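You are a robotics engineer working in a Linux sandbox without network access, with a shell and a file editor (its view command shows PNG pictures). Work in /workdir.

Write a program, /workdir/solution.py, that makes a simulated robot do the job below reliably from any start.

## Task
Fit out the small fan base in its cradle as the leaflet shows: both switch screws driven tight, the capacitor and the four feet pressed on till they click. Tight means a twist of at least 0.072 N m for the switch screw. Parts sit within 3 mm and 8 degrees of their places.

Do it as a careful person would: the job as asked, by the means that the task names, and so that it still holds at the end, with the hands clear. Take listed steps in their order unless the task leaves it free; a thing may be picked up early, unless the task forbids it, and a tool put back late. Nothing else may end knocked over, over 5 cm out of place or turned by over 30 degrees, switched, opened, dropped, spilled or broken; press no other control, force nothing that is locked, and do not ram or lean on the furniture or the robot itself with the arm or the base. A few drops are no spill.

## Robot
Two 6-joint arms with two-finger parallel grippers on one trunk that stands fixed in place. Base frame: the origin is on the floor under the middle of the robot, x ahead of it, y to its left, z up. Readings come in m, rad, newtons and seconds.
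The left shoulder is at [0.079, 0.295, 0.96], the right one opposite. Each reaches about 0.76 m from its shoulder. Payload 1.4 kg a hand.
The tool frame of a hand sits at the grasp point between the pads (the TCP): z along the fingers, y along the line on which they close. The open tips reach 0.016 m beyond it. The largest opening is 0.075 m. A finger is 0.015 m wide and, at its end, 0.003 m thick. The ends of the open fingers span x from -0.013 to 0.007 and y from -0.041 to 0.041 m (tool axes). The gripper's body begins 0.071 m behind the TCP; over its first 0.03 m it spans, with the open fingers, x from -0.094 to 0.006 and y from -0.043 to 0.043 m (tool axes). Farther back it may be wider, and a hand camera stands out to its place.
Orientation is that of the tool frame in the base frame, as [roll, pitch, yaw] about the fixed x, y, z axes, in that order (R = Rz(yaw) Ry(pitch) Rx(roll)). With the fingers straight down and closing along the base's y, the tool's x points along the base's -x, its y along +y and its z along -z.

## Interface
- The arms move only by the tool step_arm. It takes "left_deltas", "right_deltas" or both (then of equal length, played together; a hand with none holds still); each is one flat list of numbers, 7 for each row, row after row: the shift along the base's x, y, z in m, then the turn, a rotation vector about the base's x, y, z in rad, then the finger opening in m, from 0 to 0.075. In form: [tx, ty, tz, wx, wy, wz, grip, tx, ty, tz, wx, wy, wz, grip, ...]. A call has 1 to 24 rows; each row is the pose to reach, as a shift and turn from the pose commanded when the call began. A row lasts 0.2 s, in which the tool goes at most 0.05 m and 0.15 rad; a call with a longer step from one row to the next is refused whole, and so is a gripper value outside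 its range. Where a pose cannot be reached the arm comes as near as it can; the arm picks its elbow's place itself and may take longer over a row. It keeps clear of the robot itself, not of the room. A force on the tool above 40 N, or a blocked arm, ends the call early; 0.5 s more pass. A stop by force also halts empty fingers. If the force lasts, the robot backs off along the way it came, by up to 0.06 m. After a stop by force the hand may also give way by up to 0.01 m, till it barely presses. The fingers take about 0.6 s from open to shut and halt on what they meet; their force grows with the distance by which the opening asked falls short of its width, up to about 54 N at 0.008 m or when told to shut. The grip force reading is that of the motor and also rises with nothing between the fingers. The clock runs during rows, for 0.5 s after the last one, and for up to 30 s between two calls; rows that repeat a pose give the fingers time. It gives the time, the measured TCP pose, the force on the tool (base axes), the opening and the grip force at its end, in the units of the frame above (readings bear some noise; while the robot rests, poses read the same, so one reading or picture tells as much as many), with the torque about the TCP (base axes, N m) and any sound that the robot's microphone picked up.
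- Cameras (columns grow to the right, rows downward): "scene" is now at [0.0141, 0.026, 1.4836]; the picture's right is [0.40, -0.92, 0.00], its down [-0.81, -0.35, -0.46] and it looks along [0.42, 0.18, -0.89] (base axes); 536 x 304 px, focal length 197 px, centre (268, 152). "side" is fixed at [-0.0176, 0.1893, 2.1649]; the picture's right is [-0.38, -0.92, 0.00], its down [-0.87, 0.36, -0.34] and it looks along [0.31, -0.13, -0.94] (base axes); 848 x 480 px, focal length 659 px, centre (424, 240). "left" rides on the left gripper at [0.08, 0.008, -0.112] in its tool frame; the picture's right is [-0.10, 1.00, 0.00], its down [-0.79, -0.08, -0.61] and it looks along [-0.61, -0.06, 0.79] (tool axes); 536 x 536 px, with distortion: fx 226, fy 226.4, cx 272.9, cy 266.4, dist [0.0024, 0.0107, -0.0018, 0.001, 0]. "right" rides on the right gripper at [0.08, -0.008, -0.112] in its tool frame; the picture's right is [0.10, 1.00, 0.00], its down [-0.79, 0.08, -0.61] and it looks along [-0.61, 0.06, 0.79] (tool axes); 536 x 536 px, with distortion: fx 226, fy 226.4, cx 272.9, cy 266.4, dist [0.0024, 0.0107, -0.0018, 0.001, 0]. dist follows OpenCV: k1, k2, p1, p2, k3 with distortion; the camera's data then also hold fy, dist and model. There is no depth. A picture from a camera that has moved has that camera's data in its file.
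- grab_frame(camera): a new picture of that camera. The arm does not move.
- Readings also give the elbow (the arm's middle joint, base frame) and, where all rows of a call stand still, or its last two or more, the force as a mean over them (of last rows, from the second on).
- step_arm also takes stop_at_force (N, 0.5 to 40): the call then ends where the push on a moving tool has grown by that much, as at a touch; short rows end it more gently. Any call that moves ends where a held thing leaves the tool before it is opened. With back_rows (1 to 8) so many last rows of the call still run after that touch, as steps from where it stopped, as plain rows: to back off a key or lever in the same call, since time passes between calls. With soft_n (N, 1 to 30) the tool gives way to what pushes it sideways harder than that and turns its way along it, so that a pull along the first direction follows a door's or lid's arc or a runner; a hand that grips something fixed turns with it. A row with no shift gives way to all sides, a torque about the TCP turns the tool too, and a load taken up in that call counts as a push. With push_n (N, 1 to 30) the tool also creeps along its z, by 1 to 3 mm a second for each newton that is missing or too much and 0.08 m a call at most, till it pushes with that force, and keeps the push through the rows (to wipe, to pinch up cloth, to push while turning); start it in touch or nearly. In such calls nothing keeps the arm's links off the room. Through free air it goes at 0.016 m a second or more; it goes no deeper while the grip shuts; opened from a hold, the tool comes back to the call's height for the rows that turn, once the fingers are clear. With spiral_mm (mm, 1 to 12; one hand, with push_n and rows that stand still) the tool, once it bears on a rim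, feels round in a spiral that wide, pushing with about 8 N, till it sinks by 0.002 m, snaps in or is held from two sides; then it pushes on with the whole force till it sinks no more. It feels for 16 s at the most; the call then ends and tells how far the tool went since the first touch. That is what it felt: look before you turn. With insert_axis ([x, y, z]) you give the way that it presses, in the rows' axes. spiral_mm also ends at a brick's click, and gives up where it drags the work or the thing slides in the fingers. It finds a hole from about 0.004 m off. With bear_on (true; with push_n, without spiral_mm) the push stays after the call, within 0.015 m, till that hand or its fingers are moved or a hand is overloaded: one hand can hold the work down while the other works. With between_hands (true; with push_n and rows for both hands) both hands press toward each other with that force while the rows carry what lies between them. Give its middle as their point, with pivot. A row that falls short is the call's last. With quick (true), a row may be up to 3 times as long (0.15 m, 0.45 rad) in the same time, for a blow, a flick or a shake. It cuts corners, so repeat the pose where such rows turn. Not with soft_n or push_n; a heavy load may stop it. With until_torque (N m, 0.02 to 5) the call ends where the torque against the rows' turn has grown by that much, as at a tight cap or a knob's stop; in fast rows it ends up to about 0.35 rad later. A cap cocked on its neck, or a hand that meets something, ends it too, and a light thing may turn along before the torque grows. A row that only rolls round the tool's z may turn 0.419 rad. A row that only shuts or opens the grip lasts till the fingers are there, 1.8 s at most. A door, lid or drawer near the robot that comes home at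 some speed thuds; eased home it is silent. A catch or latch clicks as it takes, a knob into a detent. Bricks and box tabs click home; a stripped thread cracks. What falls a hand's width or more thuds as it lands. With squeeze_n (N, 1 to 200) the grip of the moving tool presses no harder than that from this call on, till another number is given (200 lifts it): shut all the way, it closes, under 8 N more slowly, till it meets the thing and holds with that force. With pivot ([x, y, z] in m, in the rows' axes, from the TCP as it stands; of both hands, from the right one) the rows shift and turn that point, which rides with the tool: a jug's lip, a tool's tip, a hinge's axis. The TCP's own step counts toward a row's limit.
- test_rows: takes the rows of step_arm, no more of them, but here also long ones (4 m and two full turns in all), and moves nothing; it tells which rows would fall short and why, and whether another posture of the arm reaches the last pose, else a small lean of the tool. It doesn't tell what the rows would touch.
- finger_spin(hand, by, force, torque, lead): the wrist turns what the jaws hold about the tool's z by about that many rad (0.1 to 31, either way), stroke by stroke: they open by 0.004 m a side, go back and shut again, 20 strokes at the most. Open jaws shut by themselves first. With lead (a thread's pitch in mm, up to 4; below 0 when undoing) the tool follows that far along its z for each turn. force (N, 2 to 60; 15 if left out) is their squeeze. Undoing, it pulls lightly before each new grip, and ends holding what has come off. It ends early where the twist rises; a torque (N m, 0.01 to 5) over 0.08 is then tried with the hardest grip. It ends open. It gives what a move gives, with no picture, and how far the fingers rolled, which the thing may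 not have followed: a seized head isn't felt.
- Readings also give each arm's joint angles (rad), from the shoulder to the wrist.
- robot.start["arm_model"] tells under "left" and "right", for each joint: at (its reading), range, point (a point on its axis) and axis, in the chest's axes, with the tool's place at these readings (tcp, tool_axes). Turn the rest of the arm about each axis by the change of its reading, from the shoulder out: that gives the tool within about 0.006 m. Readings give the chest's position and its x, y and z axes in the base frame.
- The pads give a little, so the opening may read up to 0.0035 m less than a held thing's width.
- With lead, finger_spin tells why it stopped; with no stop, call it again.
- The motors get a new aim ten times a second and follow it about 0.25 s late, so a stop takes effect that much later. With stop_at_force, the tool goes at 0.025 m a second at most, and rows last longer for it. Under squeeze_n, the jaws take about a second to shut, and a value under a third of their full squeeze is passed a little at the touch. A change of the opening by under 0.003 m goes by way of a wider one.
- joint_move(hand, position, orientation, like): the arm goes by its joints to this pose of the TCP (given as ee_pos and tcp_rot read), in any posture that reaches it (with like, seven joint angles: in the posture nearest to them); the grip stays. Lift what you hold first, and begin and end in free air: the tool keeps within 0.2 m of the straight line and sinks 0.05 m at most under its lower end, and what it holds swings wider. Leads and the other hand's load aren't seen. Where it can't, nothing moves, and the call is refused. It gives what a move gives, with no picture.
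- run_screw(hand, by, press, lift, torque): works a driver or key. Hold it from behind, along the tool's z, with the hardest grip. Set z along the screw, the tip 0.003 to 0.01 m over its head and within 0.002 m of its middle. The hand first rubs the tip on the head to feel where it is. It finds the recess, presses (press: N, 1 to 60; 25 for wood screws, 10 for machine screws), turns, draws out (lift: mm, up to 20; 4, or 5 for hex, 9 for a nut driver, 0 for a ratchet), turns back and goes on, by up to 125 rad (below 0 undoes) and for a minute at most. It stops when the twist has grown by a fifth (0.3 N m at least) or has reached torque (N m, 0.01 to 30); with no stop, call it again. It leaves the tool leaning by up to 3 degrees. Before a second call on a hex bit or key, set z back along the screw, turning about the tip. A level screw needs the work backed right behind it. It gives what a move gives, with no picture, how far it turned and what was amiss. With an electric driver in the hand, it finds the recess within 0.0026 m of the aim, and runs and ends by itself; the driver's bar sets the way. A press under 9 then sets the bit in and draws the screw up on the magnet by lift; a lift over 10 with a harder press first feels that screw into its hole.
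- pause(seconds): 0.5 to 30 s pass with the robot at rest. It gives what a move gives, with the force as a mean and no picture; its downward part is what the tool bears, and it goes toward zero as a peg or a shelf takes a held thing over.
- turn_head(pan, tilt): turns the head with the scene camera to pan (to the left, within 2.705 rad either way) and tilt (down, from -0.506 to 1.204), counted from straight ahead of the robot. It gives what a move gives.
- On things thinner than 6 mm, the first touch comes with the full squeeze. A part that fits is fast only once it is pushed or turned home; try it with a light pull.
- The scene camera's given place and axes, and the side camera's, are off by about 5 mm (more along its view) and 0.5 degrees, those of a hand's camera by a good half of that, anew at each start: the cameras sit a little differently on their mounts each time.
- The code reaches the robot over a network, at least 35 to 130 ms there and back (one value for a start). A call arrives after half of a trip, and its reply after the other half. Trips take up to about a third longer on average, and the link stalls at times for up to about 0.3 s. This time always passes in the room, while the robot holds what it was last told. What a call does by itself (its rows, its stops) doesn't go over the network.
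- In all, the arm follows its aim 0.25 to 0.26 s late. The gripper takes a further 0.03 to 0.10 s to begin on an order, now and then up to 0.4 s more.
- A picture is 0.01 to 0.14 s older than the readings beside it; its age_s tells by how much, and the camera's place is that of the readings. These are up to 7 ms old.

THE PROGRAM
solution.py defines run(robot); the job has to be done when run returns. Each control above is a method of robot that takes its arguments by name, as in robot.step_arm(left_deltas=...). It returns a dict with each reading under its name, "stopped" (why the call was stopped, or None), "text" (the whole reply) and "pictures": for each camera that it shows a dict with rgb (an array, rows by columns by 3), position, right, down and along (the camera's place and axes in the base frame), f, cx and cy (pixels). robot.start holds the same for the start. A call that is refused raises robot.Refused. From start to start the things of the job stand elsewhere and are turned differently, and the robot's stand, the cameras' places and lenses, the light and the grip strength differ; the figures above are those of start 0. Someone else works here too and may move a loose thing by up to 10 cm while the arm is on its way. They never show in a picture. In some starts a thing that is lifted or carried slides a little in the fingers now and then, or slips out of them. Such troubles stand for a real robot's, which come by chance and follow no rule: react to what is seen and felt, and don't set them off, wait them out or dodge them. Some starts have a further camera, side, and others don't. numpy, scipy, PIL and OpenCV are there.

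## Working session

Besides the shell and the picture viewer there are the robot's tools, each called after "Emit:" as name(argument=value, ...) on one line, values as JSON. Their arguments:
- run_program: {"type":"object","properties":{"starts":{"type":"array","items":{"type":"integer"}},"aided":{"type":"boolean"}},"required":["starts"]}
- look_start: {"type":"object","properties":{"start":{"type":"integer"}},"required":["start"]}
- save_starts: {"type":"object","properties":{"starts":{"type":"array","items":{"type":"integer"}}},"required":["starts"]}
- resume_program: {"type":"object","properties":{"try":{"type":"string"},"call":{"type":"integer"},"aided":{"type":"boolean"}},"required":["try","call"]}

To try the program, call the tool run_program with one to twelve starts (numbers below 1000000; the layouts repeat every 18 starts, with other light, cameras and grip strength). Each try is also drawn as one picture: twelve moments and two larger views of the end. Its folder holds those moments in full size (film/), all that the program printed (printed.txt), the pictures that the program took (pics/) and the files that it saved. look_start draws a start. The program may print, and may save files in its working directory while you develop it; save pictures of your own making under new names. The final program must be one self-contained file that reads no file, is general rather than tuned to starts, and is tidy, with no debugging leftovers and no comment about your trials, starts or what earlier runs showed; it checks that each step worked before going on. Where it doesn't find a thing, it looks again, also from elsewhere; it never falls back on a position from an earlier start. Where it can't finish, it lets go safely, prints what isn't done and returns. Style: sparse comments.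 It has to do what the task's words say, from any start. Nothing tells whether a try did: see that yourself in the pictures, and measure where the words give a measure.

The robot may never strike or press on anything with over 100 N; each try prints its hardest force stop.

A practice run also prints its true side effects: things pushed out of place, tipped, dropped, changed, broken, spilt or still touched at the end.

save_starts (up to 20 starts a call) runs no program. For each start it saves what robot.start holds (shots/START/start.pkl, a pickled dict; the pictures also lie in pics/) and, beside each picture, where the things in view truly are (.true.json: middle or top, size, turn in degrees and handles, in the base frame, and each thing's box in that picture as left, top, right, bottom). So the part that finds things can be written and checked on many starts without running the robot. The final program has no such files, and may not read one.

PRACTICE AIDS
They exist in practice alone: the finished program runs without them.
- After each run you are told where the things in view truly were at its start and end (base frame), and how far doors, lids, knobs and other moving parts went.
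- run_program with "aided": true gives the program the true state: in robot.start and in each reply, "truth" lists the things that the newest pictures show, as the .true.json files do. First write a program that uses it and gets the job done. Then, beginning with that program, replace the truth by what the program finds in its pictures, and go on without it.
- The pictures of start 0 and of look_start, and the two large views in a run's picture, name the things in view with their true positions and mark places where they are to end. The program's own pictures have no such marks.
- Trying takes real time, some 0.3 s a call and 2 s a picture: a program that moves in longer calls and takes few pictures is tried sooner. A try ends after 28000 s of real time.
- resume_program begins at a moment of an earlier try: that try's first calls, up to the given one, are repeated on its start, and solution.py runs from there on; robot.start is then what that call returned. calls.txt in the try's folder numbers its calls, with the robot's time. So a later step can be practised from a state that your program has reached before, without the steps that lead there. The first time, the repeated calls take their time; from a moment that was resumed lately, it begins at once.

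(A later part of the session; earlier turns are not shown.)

```bash
cd /workdir; cat src/hand.py src/kinds.py src/arm.py src/world.py
```

```text
# ---------------------------------------------------------------- the hand

DOWN = np.diag([-1.0, 1, -1])
# height along the tool, front and back edge of the pad, thickness
FINGER = np.array([[-60, 10, -58, 23], [-36, 7.7, -41.9, 15.9], [-6, 4.8, -22.5, 7], [11, 6.3, -10.2, 3.4], [16, 5.75, -4.3, 2.5]])

CAMERA = Shape().prism(rect(36, 36), -28, 10, edges='').prism(rect(20, 90, 0, (0, 45)), -20, 45, edges='').done()
FOREARM = Shape().prism(disc(100, n=8), -50, 350, edges='').done()


def finger_cut(level, y):
    _, front, back, thick = level
    cut = np.array([[front, 0], [front, thick], [back, min(thick, 4)], [back, 0]])
    return (cut + (0, abs(y)))[::1 if y > 0 else -1] * (1, 1 if y > 0 else -1)


def finger_outline(gap):
    s = Shape(1.5, -np.ones(3))
    for y in (-gap / 2 - 0.3, gap / 2 + 0.3):
        for a, b in zip(FINGER[1:], FINGER[2:]):
            s.prism(finger_cut(a, y), a[0], b[0], finger_cut(b, y), edges='ST' if b[0] == 16 else 'S')
    return s.done()


@functools.lru_cache(None)
def hand_shape(gap):
    s = Shape(1.5).prism(rect(104, 100, 0, (-43, 0)), -210, -68, edges='')
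    for y in (-gap / 2 - 1e-3, gap / 2 + 1e-3):
        s.prism(rect(104, 26, 0, (-43, y + math.copysign(12, y))), -72, -58, edges='')
        for a, b in zip(FINGER, FINGER[1:]):
            s.prism(finger_cut(a, y), a[0], b[0], finger_cut(b, y), edges='')
    return s.done()


@functools.lru_cache(None)
def hand_balls(gap, side):
    """The hand as balls (x, y, z, radius) in the tool frame."""
    out = []
    for i, z in enumerate(np.r_[16:-14:-3, -14:-61:-4.6]):
        front, back, thick = (np.interp(z, FINGER[:, 0], FINGER[:, k]) for k in (1, 2, 3))
        cut = [(front, 0), (front, thick), (back, min(thick, 4))] + [(back, 0), ((front + back) / 2, thick / 2 + 1.2)] * (i % 3 == 0)
        out += [(x, k * (gap / 2 + y), z, 0) for x, y in cut for k in (-1, 1)]
    out += [(x, y, -80, 10) for x in (-84, -58, -30, -2) for y in np.linspace(-1, 1, 5) * max(33, gap / 2 + 15)]
    out += [(-44, 0, -120, 36), (-44, 0, -160, 42), (-44, 0, -200, 45), (86, 8 * side, -120, 18)]
    out += [(x, x / 10 * side, -103 - x / 5, 8) for x in (15, 30, 45, 60)]
    return np.array(out, float) * MM


def pad_overlap(xz):
    """How far the points lie inside the pad's outline."""
    x, z = xz.T
    return np.min([16 - z, np.interp(z, FINGER[:, 0], FINGER[:, 1]) - x, (x - np.interp(z, FINGER[:, 0], FINGER[:, 2])) * 0.8, z + 14], 0)


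# ---------------------------------------------------------------- how the parts look, lie and can be held

BENCH, MAT, GREY, RED, YELLOW, BLUE, GREEN, WOOD, TEAL = range(9)
# log(red / green) and log(blue / green) of each colour, less those of the bench top
HUES = np.array([[0, 0], [-0.3, 0.09], [-0.085, 0.17], [0.6, 0.2], [0.08, -0.6], [-0.4, 0.65], [-0.45, -0.22], [0.18, -0.1], [-0.8, 0.32]])


class Kind:
    """holds: (middle, closing axis, width, half the size of the faces held, cost). turns: how many turns about z leave it the same."""

    def __init__(self, shape, colour, shade, turns, holds=(), depths=(), tips=()):
        self.shape, self.colour, self.shade, self.holds, self.depths = shape, colour, shade, holds, depths
        self.turns = np.array([flat(0, 0, 0, 2 * math.pi * k / turns) for k in range(turns)])
        self.round, self.mass, self.ease = turns > 4, 0.0, 1.4
        self.middle = (shape.hull.max(0) + shape.hull.min(0)) / 2
        self.rests = [self.resting(rot(np.radians(tip))) for tip in ((0, 0, 0), *tips)]
        self.blob, self.give = shape.hull[ConvexHull(shape.hull).vertices], np.array([1.0, 0.015])

    def off_shade(self, shade):
        return max(0, abs(shade - self.shade) - 0.22) if self.colour == GREY else 0

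    def resting(self, R):
        at = R @ self.middle
        return pose(R, (-at[0], -at[1], -(self.shape.hull @ R[2]).min()))

    def grips(self):
        """The tool's poses in the part's frame, with the width held and a cost."""
        found, grid = [], np.array([(u, v) for u in np.linspace(-1, 1, 9) for v in np.linspace(-1, 1, 9)])
        for point, axis, width, size, cost in self.holds:
            balls, hand = hand_balls(round(width + 2), 0), hand_shape(round(width + 2))
            up = EZ if axis[2] == 0 else EY
            along = np.cross(axis, up)
            face = grid * size @ np.array([along, up])
            for angle in np.radians(np.arange(0, 360, 6)):
                z = rot(axis * angle) @ -up
                R = np.c_[np.cross(axis, z), axis, z]
                for aside, depth in ((a, d) for a in (-3, 0.7, 4) for d in self.depths):
                    at = np.array([aside - max(depth, 0) / 3, 0, 16 - depth])
                    inside = pad_overlap((face @ R + at)[:, ::2])
                    G = pose(R, (np.array(point) - R @ at) * MM)
                    if inside.max() > 1.9 and (self.shape.depth(apply(G, balls[:, :3])) - balls[:, 3]).min() > 0.0005 \
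                            and hand.depth(apply(inv(G), self.shape.skin)).min() > 0:
                        offset = np.average(face @ along, weights=inside.clip(0))
                        found.append((G, width * MM, cost + 2.5 * max(0, 1 - inside.max() / 5.5) ** 2 + (offset / 6) ** 2))
        return [np.array(column) for column in zip(*found)]


def flat_holds(point, width, size):
    return [(point, EZ * k, width, size, 1) for k in (-1, 1)]


SIDES = [(90, 0, 0), (0, 90, 0), (180, 0, 0)]
KEY = key_shape()
KEY_HOLDS = [((0, 0, 20.2), EY, 11.7, (6.8, 5.7), 0), ((0, 0, 20.2), EX, 13.7, (5.8, 5.7), 0),
             ((0, 0, 7), EY, 16.2, (10, 5.5), 1), ((0, 0, 7), EX, 20.2, (8, 5.5), 1)]
KEY_TIPS = [(83, 0, 0), (105, 0, 0), (0, 83, 0), (0, 109, 0), (180, 0, 0)]
KINDS = {name + ' key': Kind(KEY, colour, 0, 2, KEY_HOLDS, (-3, -1, 1, 3), KEY_TIPS)
         for name, colour in (('red', RED), ('white', GREY), ('yellow', YELLOW), ('blue', BLUE))}
KINDS.update({
    'switch': Kind(switch_shape(), GREY, -0.7, 2, [((0, y, 8), EX, 27.3, (9, 7.6), abs(y) / 40) for y in (0, -18, 18, -35, 35)]
                   + flat_holds((8, 0, 7.8), 15.6, (5, 15)), (-2, 1, 4), [(0, 90, 0), (0, 155, 0)]),
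    'screw': Kind(SCREW, GREY, -0.15, 24, [((0, 0, 13.2), EY, 9, (0, 1.1), 0)], (1, 2, 3.5, 5), [(0, 80, 0), (0, 180, 0)]),
    'capacitor': Kind(capacitor_shape(), GREY, 0.1, 2, [((0, 0, 14.5), EX, 24, (15, 0), 0), ((0, 0, 16), EY, 42, (7, 8), 0)],
                      (-2, 1, 4, 6), [(0, 102, 0)]),
    'terminal': Kind(terminal_shape(), GREEN, 0, 2, [((0, 0, 7), EY, 32, (5.7, 6.8), 0), ((0, 0, 7), EX, 15.9, (13.8, 6.8), 0)]
                     + flat_holds((0, 0, 7.4), 14.8, (5, 13)), (-3, 0, 3), SIDES),
    'weight': Kind(weight_shape(), GREY, -0.6, 2, [((0, 0, 9), EY, 44, (12.8, 9), 0), ((0, 0, 9), EX, 34, (17.8, 9), 0)]
                   + flat_holds((0, 0, 9), 18, (17, 22)), (-5, -2, 2), SIDES[:2]),
    'grommet': Kind(grommet_shape(), GREY, -1.1, 2, [((0, 0, 7.3), EX, 13.3, (11, 7.3), 0), ((0, 0, 7.3), EY, 22, (6.6, 7.3), 0)]
                    + flat_holds((0, 0, 7.3), 14.6, (6.6, 11)), (-4, -2, 0, 3), SIDES),
    'plate': Kind(plate_shape(), GREY, -0.7, 2, [((0, 0, 7.8), EX, 12, (20, 4.6), 0), ((0, 0, 7.8), EY, 40, (6, 4.6), 0.3)], (-2, -0.5, 1, 2.5)),
    'foot': Kind(FOOT, GREY, -0.2, 24, [((0, 0, 16.2), EY, 20, (0, 4.7), 0)], (-2, -0.5, 1, 2.5, 6), [(0, 58.7, 0), (0, 90, 0), (0, 180, 0)]),
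    'driver': Kind(DRIVER, YELLOW, 0, 24, [((0, 0, z), EY, 23, (0, 12), 0) for z in (115, 95)], (12,), [(0, 96, 0)]),
    'parts block': Kind(PARTS_BLOCK, WOOD, 0, 2),
    'tool block': Kind(TOOL_BLOCK, WOOD, 0, 4),
})
KINDS['driver'].blob, KINDS['driver'].give = DRIVER.hull[DRIVER.hull[:, 2] > 0.054], np.array([1.0, 0.04])
KINDS['driver'].rests[0][2, 3] = 0.0055
KINDS['plate'].rests[0][2, 3], KINDS['plate'].give = 0.010, np.array([4.0, 0.08])
NUMBER = {'screw': 2, 'foot': 4}
KINDS['screw'].ease, KINDS['foot'].ease, KINDS['plate'].ease = 0.9, 1.1, 1.1


# ---------------------------------------------------------------- the arms

FRICTION, SAG = np.array([[9, 32, 18, 16, 16, 12], [0, -4, -4, 0.5, 0, 0]]) * 1e-3
# a short pulse of the aim moves a joint by GAIN times what the pulse has beyond BREAKAWAY
GAIN, BREAKAWAY = np.array([0.8, 0.68, 0.62, 0.54, 0.6, 0.62]), np.array([12, 28, 16, 11, 14.5, 12.5]) * 1e-3
SCATTER = np.array([2.5, 2, 4, 2, 1.3, 1.5]) * 1e-3
STIFFNESS = np.array([80, 80, 80, 40, 10, 10.0])
LOWEST, HIGHEST = np.array([-9, -9, 0.42, -9, -9, -9]), np.array([9, 9, 2.55, 9, 9, 9])
OPEN = 0.075


class Trouble(Exception):
    pass


def gravity_torque(chain, F):
    tau = np.zeros(6)
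    at = np.array([apply(M, p) for M, p in zip(F, chain.P)])
    ax = np.array([M[:3, :3] @ a for M, a in zip(F, chain.A)])
    masses = ((1, chain.P[1] + (0, 0, 0.13), 1.47), (2, chain.P[2] + (-0.05, 0, 0.12), 0.98), (3, chain.P[3] + (0, 0, 0.04), 0.47),
              (4, chain.wrist, 0.4), (5, apply(chain.home, (-0.04, 0, -0.09)), 0.6))
    for i, p, m in masses:
        lever = apply(F[i], p) - at[:i + 1]
        tau[:i + 1] += 9.81 * m * (ax[:i + 1, 1] * lever[:, 0] - ax[:i + 1, 0] * lever[:, 1])
    return tau


class Arm:
    # errors: joint zeros, sag, gear play, the shoulder's place, the camera's place (6 each)
    USUAL = np.r_[[0] * 6, 0, 0.5, 1.5, 3.5, 3.5, 0, -2.6, -1.8, -0.5, -0.8, -2, -1.4, [0] * 12] * 1e-3
    SPREAD = np.r_[8, 12, 12, 50, 25, 45, 0.1, 0.5, 1, 2, 4, 0.1, 0.4, [0.8] * 5, 2, 2, 2, 2, 2, 0.1, 3, 3, 3, 5, 5, 5] * 1e-3

    def __init__(self, robot, name):
        self.robot, self.name, self.chain = robot, name, Chain(robot.start, name)
        self.side, self.root = self.chain.side, self.chain.P[0]
        self.note(robot.start)
        self.lens = inv(self.chain.fk(self.q)) @ View(robot.start['pictures'][name]).told
        self.errors, self.sure = self.USUAL.copy(), None
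        self.sent, self.grip = self.chain.fk(self.q), min(self.gap, OPEN)
        self.play, self.load = np.zeros(6), None
        self.tint, self.dbg = np.array([0.12, -0.23]), []
        elbow, wrist = self.chain.P[2:4]
        self.forearm = pose(rot(EY * math.atan2(*(wrist - elbow)[::2])), elbow)

    def note(self, reply):
        """The pose is read more finely than the joints, but says little about a nearly straight elbow: use both."""
        q = np.array(reply[self.name + '_joint angles'])[[0, 1, 3, 4, 5, 6]]
        T, R = self.chain.fk(q), Rotation.from_euler('xyz', reply[self.name + '_tcp_rot']).as_matrix()
        weight = np.repeat([12, 2], 3)
        J = self.chain.jacobian(q) * weight[:, None]
        left = np.r_[reply[self.name + '_ee_pos'] - T[:3, 3], rotvec(R @ T[:3, :3].T)] * weight
        self.q = q + np.linalg.solve(J.T @ J + np.eye(6), J.T @ left)
        self.gap, self.reply = reply[self.name + '_finger_gap'], reply

    # where the hand truly is

    def links(self, q, play, tau=None):
        e = self.errors
        tau = gravity_torque(self.chain, self.chain.frames(q)) if tau is None else tau
        stand = pose(None, self.root) @ twist(e[18:24]) @ pose(None, -self.root)
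        return stand, q + e[:6] + e[6:12] * tau + e[12:18] * play

    def tool(self, q=None):
        stand, true = self.links(self.q, self.play) if q is None else self.links(q, 0)
        return stand @ self.chain.fk(true)

    def mount(self):
        return self.lens @ twist(self.errors[24:])

    def reach(self, tools):
        """For the tool's poses the true joint angles, and the room left to the limits."""
        true, room = self.chain.ik(pose(None, self.root) @ inv(twist(self.errors[18:24])) @ pose(None, -self.root) @ tools)
        q = true - self.errors[:6]
        limits = np.minimum(q - np.maximum(self.chain.lo + FRICTION, LOWEST), np.minimum(self.chain.hi - FRICTION, HIGHEST) - q)
        return true, np.minimum(limits.min(-1), np.where(room < 0, room, 9))

    def solve(self, T):
        """The readings at which the tool is at T, and the room left."""
        true, room = self.reach(T)
        return 2 * true - self.links(true, 0)[1], room

    def measure_mount(self, views):
        """The fingers in the pictures tell how the camera sits on the hand."""
        bare = [copy.copy(v) for v in views]
        for v in bare:
            v.T, v.hiders = self.lens, []
        fit = fit_edges([finger_outline(v.gap / MM) for v in bare], np.eye(4), bare, Arm.SPREAD[24:], (12, 10, 8, 6, 4, 3, 2, 1.5, 1.5))
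        if fit.share > 0.5:
            blur = 9 * np.linalg.inv(fit.info + np.eye(6) * 1e2) + np.diag([0.25e-3] * 3 + [1e-3] * 3) ** 2
            A = adjoint(self.lens)
            self.sure = untwist(inv(self.lens) @ inv(fit.T) @ self.lens), A.T @ np.linalg.inv(blur) @ A

    def balls(self, gap=None):
        hand = hand_balls(round((self.grip if gap is None else gap) / MM), self.side)
        if self.load is None:
            return hand
        pts = apply(self.load.held, self.load.shape.skin)
        return np.vstack([hand, np.c_[pts, np.zeros(len(pts))]])

    def solids(self):
        tool = self.tool()
        parts = [(hand_shape(round(self.gap / MM)), tool), (CAMERA, tool @ self.lens), (FOREARM, self.chain.frames(self.q)[2] @ self.forearm)]
        return parts + ([(self.load.shape, tool @ self.load.held)] if self.load else [])

    # moving

    def send(self, aims, grip=None, **options):
        """One row for each of these motor aims, and more where a step would be too long."""
        self.grip = self.grip if grip is None else float(np.clip(grip, 0, OPEN))
        far = 2.8 if options.get('quick') else 0.95
        poses, last = [], self.sent
        for q in aims:
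            T = self.chain.fk(np.clip(q, np.maximum(self.chain.lo + 0.003, LOWEST - 0.13), self.chain.hi - 0.003))
            d = untwist(inv(last) @ T)
            n = max(1, math.ceil(max(np.linalg.norm(d[:3]) / 0.05, np.linalg.norm(d[3:]) / 0.15) / far))
            poses += [between(last, T, k / n) for k in range(1, n + 1)]
            last = T
        text = ''
        while poses:
            rows = [np.r_[T[:3, 3] - self.sent[:3, 3], rotvec(T[:3, :3] @ self.sent[:3, :3].T), self.grip] for T in poses[:24]]
            n = next((i for i, r in enumerate(rows) if np.linalg.norm(r[3:6]) > 2.8), len(rows))
            self.note(self.robot.step_arm(**{self.name + '_deltas': np.ravel(rows[:n]).tolist()}, **options))
            self.sent, poses, text = poses[n - 1], poses[n:], text + self.reply['text']
            if self.reply['stopped']:
                self.sent = self.chain.fk(self.q)
                break
        return text

    def friction(self, q):
        return FRICTION + (0, 0.0028 * (abs(gravity_torque(self.chain, self.chain.frames(q))[1]) - 10), 0, 0, 0, 0)

    def ease(self, q, force=(0, 0, 0), at=None):
        """The motor aim that leaves the joints at ease at q, while the tool presses with this force."""
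        lever = np.zeros(3) if at is None else apply(pose(self.chain.fk(q)[:3, :3]), at)
        wrench = np.r_[force, np.cross(lever, force)] + (0, 0, 9.81 * self.load.kind.mass if self.load else 0, 0, 0, 0)
< truncated lines 276-302 >
....jacobian(self.q)[2, 1]
        self.play[1] = np.sign(step)
        aim = ease + np.eye(6)[1] * (step + 1.1 * self.friction(self.q)[1] * np.sign(step))
        return self.send([(ease + aim) / 2, aim, aim])

    def pulse(self, step, more=0):
        """Move some joints by a small step, while friction keeps the others where they are."""
        before, ease = self.q, self.ease(self.q)
        kick = np.sign(step) * (BREAKAWAY + self.friction(self.q) - FRICTION + more) + step / GAIN
        text = self.send([ease + kick] * 2 + [ease + step], quick=True)
        self.play = np.clip(self.play + (self.q - before) / 0.003, -1, 1)
        return text

    def settle(self, goal, weights, offset=0, tries=10):
        """Pulse the joints that serve best, till the tool's weighted error (shift and turn, base axes) is under 1.
        goal gives the wanted pose anew after each pulse, as the play in the gears shows only in pictures."""
        more = np.zeros((2, 6))
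        for turn in range(tries + 1):
            T, tool = goal(), self.tool()
            error = weights @ np.r_[(T - tool)[:3, 3], rotvec(T[:3, :3] @ tool[:3, :3].T)] + offset
            if error @ error < 1 or turn == tries:
                return np.linalg.norm(error)
            J, best = weights @ self.chain.jacobian(self.q + self.errors[:6]), (np.inf, None)
            risk = 0.02 + 0.15 * np.sum((J * SCATTER) ** 2, 0)
            for chosen in list(itertools.product((0, 1), repeat=6))[1:]:
                A = J * chosen
                step = np.linalg.solve(A.T @ A + np.eye(6) * 300, A.T @ error)
                cost = np.sum((error - J @ step) ** 2) + 300 * step @ step + np.dot(chosen, np.minimum(risk, 0.7))
                best = min(best, (cost, step), key=lambda b: b[0])
            step, before = best[1] / max(1, abs(best[1]).max() / 0.025), self.q
            way = (step > 0).astype(int), np.arange(6)
            self.pulse(step, more[way])
            more[way] += np.clip((step - self.q + before) * np.sign(step) * 0.6, -0.003, 0.004)
            self.dbg.append((step, self.q - before, error))

    def fingers(self, grip, **options):
        return self.send([self.ease(self.q)] * 2, grip, **options)

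    def anchor(self):
        """Make the commanded pose known again."""
        T = self.chain.fk(self.q)
        like = list(self.reply[self.name + '_joint angles'])
        turn = Rotation.from_matrix(T[:3, :3]).as_euler('xyz').tolist()
        try:
            self.note(self.robot.joint_move(hand=self.name, position=T[:3, 3].tolist(), orientation=turn, like=like))
        except self.robot.Refused:
            pass
        self.sent = T

    def picture(self):
        view = View(self.robot.grab_frame(camera=self.name)['pictures'][self.name])
        view.arm, view.q, view.play, view.gap = self, self.q, self.play, self.gap
        self.aim_view(view)
        return view

    def aim_view(self, view):
        stand, true = self.links(view.q, view.play)
        view.tool = stand @ self.chain.fk(true)
        view.T = view.tool @ self.mount()
        view.hiders = [(hand_shape(round(view.gap / MM)), view.tool, 0.0012)]


class Rig:
    """Learns the arms' errors and the base's place from every picture that shows the base."""

    def __init__(self, arms, base):
        self.arms, self.base, self.sightings = arms, base, []

    def add(self, view, fit):
        tau = gravity_torque(view.arm.chain, view.arm.chain.frames(view.q))
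        blur = 4 * np.linalg.inv(fit.info + np.eye(6) * 1e2) + np.diag([0.25e-3] * 3 + [0.6e-3] * 3) ** 2
        self.sightings.append((view.arm, view.q, view.play, tau, inv(view.T) @ fit.T, blur))
        for _ in range(3 if len(self.sightings) < 16 else 1):
            self.improve()

    def improve(self):
        H, b = np.diag(np.r_[[Arm.SPREAD[k % 30] ** -2 for k in range(60)], 1e2, 1e2, 1e1]), np.zeros(63)
        for i, arm in enumerate(self.arms):
            own = slice(30 * i, 30 * i + 30)
            b[own] = (arm.USUAL - arm.errors) / arm.SPREAD ** 2
            if arm.sure is not None:
                lens = slice(30 * i + 24, 30 * i + 30)
                H[lens, lens] += arm.sure[1]
                b[lens] += arm.sure[1] @ (arm.sure[0] - arm.errors[24:])
        back = inv(self.base)
        for arm, q, play, tau, seen, blur in self.sightings:
            stand, true = arm.links(q, play, tau)
            F = [back @ stand @ M for M in arm.chain.frames(true)]
            camera = F[-1] @ arm.chain.home @ arm.mount()
            ax = np.array([M[:3, :3] @ a for M, a in zip(F, arm.chain.A)])
            joints = np.c_[np.cross([apply(M, p) for M, p in zip(F, arm.chain.P)], ax), ax].T
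            J, k = np.zeros((6, 63)), 30 * self.arms.index(arm)
            J[:, k:k + 30] = np.hstack([joints, joints * tau, joints * play, adjoint(back @ pose(None, arm.root)), adjoint(camera)])
            J[:, 60:] = -np.eye(6)[:, [0, 1, 5]]
            r = untwist(camera @ seen)
            W = np.linalg.inv(blur + joints @ joints.T * 1e-3 ** 2)
            if sum(s[0] is arm for s in self.sightings) > 3:
                W = W / max(1, r @ W @ r / 20) ** 0.8
            H += J.T @ W @ J
            b -= J.T @ W @ r
        x = np.linalg.solve(H, b)
        for i, arm in enumerate(self.arms):
            arm.errors = arm.errors + x[30 * i:30 * i + 30]
        self.base = self.base @ flat(x[60], x[61], 0, x[62])


# ---------------------------------------------------------------- the bench

TRUNK = Shape().prism(rect(300, 400, 0, (-20, 0)), 0, 1600, edges='')
for _y in (-300, 300):
    TRUNK.prism(disc(130, (60, _y), 8), 800, 1010, edges='')
TRUNK.done()
LEAFLET = Shape().prism(rect(300, 520, 0, (310, 0)), 0, 260, rect(120, 520, 0, (400, 0)), edges='').done()


class Thing:
    """T: its pose while it lies somewhere. held: its pose in the tool frame while a hand has it."""

    def __init__(self, name, T, rest):
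        self.name, self.kind, self.shape = name, KINDS[name], KINDS[name].shape
        self.T, self.held, self.rest, self.fitted = T, None, rest, False

    @property
    def at(self):
        return apply(self.T, self.kind.middle)


class Bench:
    """What is known to stand where, and the ways round it."""

    def __init__(self, robot):
        self.robot = robot
        self.arms = [Arm(robot, name) for name in HANDS]
        self.rig, self.things, self.ceiling, self.clutter = None, [], TABLE + 0.16, None
        self.rng = np.random.default_rng(0)

    @property
    def base(self):
        return self.rig.base

    def other(self, arm):
        return self.arms[arm is self.arms[0]]

    def solids(self):
        fixed = [(shape, self.base) for shape in (BASE, CRADLE, LEAFLET)] if self.rig else []
        return fixed + [(t.shape, t.T) for t in self.things if t.T is not None]

    def room(self, arm, tools, balls=None, but=None, alone=False):
        """For each of the tool's poses the least distance of the hand from everything else."""
        tools, balls = np.reshape(tools, (-1, 4, 4)), arm.balls() if balls is None else balls
        if len(tools) > 120:
            return np.concatenate([self.room(arm, tools[k:k + 120], balls, but, alone) for k in range(0, len(tools), 120)])
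        pts = (balls[:, :3] @ tools[:, :3, :3].transpose(0, 2, 1) + tools[:, None, :3, 3]).reshape(-1, 3)
        r = np.tile(balls[:, 3], len(tools))
        d = pts[:, 2] - self.ceiling
        solids = [(shape, T) for shape, T in self.solids() if but is None or T is not but.T] + [(TRUNK, np.eye(4))]
        if not alone:
            other = self.other(arm)
            solids += other.solids()
        low, high = pts.min(0), pts.max(0)
        for shape, T in solids:
            middle, within = apply(T, shape.ball[:3]), shape.ball[3] + 0.04
            if np.linalg.norm(middle - middle.clip(low, high)) < within + 0.05:
                near = np.nonzero(np.einsum('ij,ij->i', pts - middle, pts - middle) < (within + r) ** 2)[0]
                if len(near):
                    d[near] = np.minimum(d[near], shape.depth(apply(inv(T), pts[near])))
        if self.clutter is not None:
            near = pts[:, 2] - r < TABLE + 0.09
            d[near] = np.minimum(d[near], self.clutter.distance(pts[near]))
        return (d - r).reshape(len(tools), -1).min(1)

    def free(self, arm, a, b, margin):
        n = int(abs(b - a).max() / 0.06) + 3
        s = np.linspace(0, 1, n)
        room = self.room(arm, [arm.tool(a + k * (b - a)) for k in s])
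        way = np.linalg.norm((arm.tool(a) - arm.tool(b))[:3, 3]) + 0.1 * abs(b - a).max()
        slope = 0.3 * way * (abs(b - a)[[0, 4, 5]].max() > 0.02)
        return (room >= np.minimum(margin, np.minimum(room[0] + slope * s, room[-1] + slope * (1 - s)) - 0.002)).all()

    def raised(self, arm, q, rise):
        T = arm.tool(q)
        inward = unit(np.r_[arm.root[:2] - T[:2, 3], 0])
        for pull in (0, 0.15, 0.3, 0.6):
            up, room = arm.solve(shifted(T, (EZ + inward * pull) * rise))
            if room > 0:
                return up
        return q

    def route(self, arm, goal, margin=0.025):
        rises = sorted(((a, b) for a in (0, 0.04, 0.08, 0.14) for b in (0, 0.04, 0.08, 0.14)), key=sum)
        for hub in (False, True):
            for a, b in rises:
                way = [self.raised(arm, arm.q, a)] * (a > 0) + [self.raised(arm, goal, b)] * (b > 0) + [goal]
                if hub:
                    middle = (arm.q + goal) / 2
                    way.insert(int(a > 0), np.r_[middle[0], 0.25, 1.3, 1.3, middle[4:]])
                if all(self.free(arm, p, q, margin) for p, q in zip([arm.q] + way, way)):
                    return way
        return None

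    def travel(self, arm, goal, grip=None, may_clear=True):
        arm.grip = arm.grip if grip is None else grip
        for _ in range(3):
            way = self.route(arm, goal)
            if way is None and may_clear:
                self.park(self.other(arm))
                way = self.route(arm, goal)
            if way is None:
                raise Trouble('no free way for the %s arm' % arm.name)
            if arm.follow(way):
                return
            arm.anchor()
        raise Trouble('the %s arm does not get where it is sent' % arm.name)

    def park(self, arm):
        self.travel(arm, np.array([0.95 * arm.side * arm.chain.A[0, 2], -0.1, 1.55, 1.2, math.pi / 2, 0]), may_clear=False)

    # looking

    def outlooks(self, arm, target, distance, spin=None, tilt=None, merit=None):
        """Postures from which the arm's camera sees the point, the best first."""
        n, u = 2500, self.rng.uniform
        heading = math.atan2(*(target - arm.root)[1::-1]) + u(-0.5, 0.5, n) * (spin is None)
        turn = u(-2.2, 2.2, n) if spin is None else spin + u(-0.3, 0.3, n)
        lean = u(-0.3, 1.0, n) if tilt is None else tilt + u(-0.15, 0.15, n)
        R = Rotation.from_euler('ZYZ', np.c_[heading, -lean, turn]).as_matrix() @ DOWN
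        aside, far = u(-0.4, 0.4, n), distance / u(0.4, 1, n)
        ray = np.einsum('nij,nj->ni', R, np.c_[u(-0.42, -0.12, n), aside, np.ones(n)])
        ray /= np.linalg.norm(ray, axis=1)[:, None]
        eyes, tools = target - ray * far[:, None], np.tile(np.eye(4), (n, 1, 1))
        tools[:, :3, :3], tools[:, :3, 3] = R, eyes - R @ arm.lens[:3, 3]
        q, room = arm.reach(tools)
        ok = np.nonzero((room > 0.05) & (ray[:, 2] < -0.3))[0]
        cost = far / distance / (-ray[:, 2] if merit is None else 1) + aside ** 2 + 0.08 * abs(q - arm.q).max(1)
        ok = ok[np.argsort(cost[ok])][:400]
        if len(ok):
            ok = ok[self.room(arm, tools[ok]) > 0.03][:100]
        if merit is not None:
            ok = sorted(ok, key=lambda k: -merit(eyes[k]) / (1 + aside[k] ** 2))
        return [arm.solve(tools[k])[0] for k in ok[:12]]

    def face(self, arm, target, distance, **how):
        for q in self.outlooks(arm, np.asarray(target), distance, **how):
            if self.route(arm, q) is not None:
                self.travel(arm, q)
                return True
        return False

    def look_at(self, arm, target, distance, **how):
        return self.look(arm) if self.face(arm, target, distance, **how) else None

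    def dress(self, view):
        view.arm.aim_view(view)
        view.hiders += [(t.shape, t.T, 0.0008) for t in self.things if t.T is not None]
        other = self.other(view.arm)
        view.hiders.append((hand_shape(round(view.beside[1] / MM)), view.beside[0], 0.003))
        for arm, tool in ((view.arm, view.tool), (other, view.beside[0])):
            if arm.load:
                view.hiders.append((arm.load.shape, tool @ arm.load.held, 0.002))

    def look(self, arm, learn=True):
        """Take a picture; view.base is where the base stands in it, if it shows."""
        view = arm.picture()
        view.beside = self.other(arm).tool(), self.other(arm).gap
        self.dress(view)
        view.base, view.share = None, 0.0
        if len(view.visible(BASE, self.base)) > 150:
            known = sum(s[0] is arm for s in self.rig.sightings) > 3
            fit = fit_edges(BASE, self.base, [view], [0.006] * 3 + [0.02] * 3, (5, 4, 3, 2, 1.5, 1.5)) if known else None
            if fit is None or fit.share < 0.6:
                guess = view.T @ inv(swing_to_match(BASE, self.base, view, 42, (-0.1, -0.05, 0, 0.05, 0.1))) @ self.base
                other = fit_edges(BASE, guess, [view], [0.02] * 3 + [0.1] * 3, (10, 8, 6, 5, 4, 3, 2, 2, 1.5, 1.5))
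                fit = other if fit is None or other.share > fit.share + 0.1 else fit
            view.share = fit.share
            if fit.share > 0.5:
                seen = inv(view.T) @ fit.T
                if learn:
                    self.rig.add(view, fit)
                    self.dress(view)
                view.base, view.info = view.T @ seen, fit.info
        return view

    def find_base(self):
        pan, tilt = self.robot.start['head pan, tilt']
        for turn in (0, 0.4, -0.4, 0.8, -0.8):
            self.robot.turn_head(pan=pan + turn, tilt=tilt)
            view = View(self.robot.grab_frame(camera='scene')['pictures']['scene'])
            hsv = cv2.cvtColor(view.rgb, cv2.COLOR_RGB2HSV)
            teal = (abs(hsv[..., 0] - 92.0) < 9) & (hsv[..., 1] > 90) & (hsv[..., 2] > 30)
            outlines = cv2.findContours(teal.astype(np.uint8), cv2.RETR_EXTERNAL, cv2.CHAIN_APPROX_NONE)[0]
            for outline in sorted(outlines, key=cv2.contourArea, reverse=True)[:3]:
                middle, size, angle = cv2.minAreaRect(view.on_level(outline[:, 0], TABLE + 0.075)[:, :2].astype(np.float32))
                if 0.13 < min(size) < 0.2 and 0.18 < max(size) < 0.25:
                    yaw = math.radians(angle + 90 * (size[0] > size[1]))
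                    yaw += math.pi * (np.dot(middle, (math.cos(yaw), math.sin(yaw))) < 0)
                    self.rig = Rig(self.arms, flat(*middle, TABLE, yaw))
                    return
        raise Trouble('the fan base is not in sight')
```

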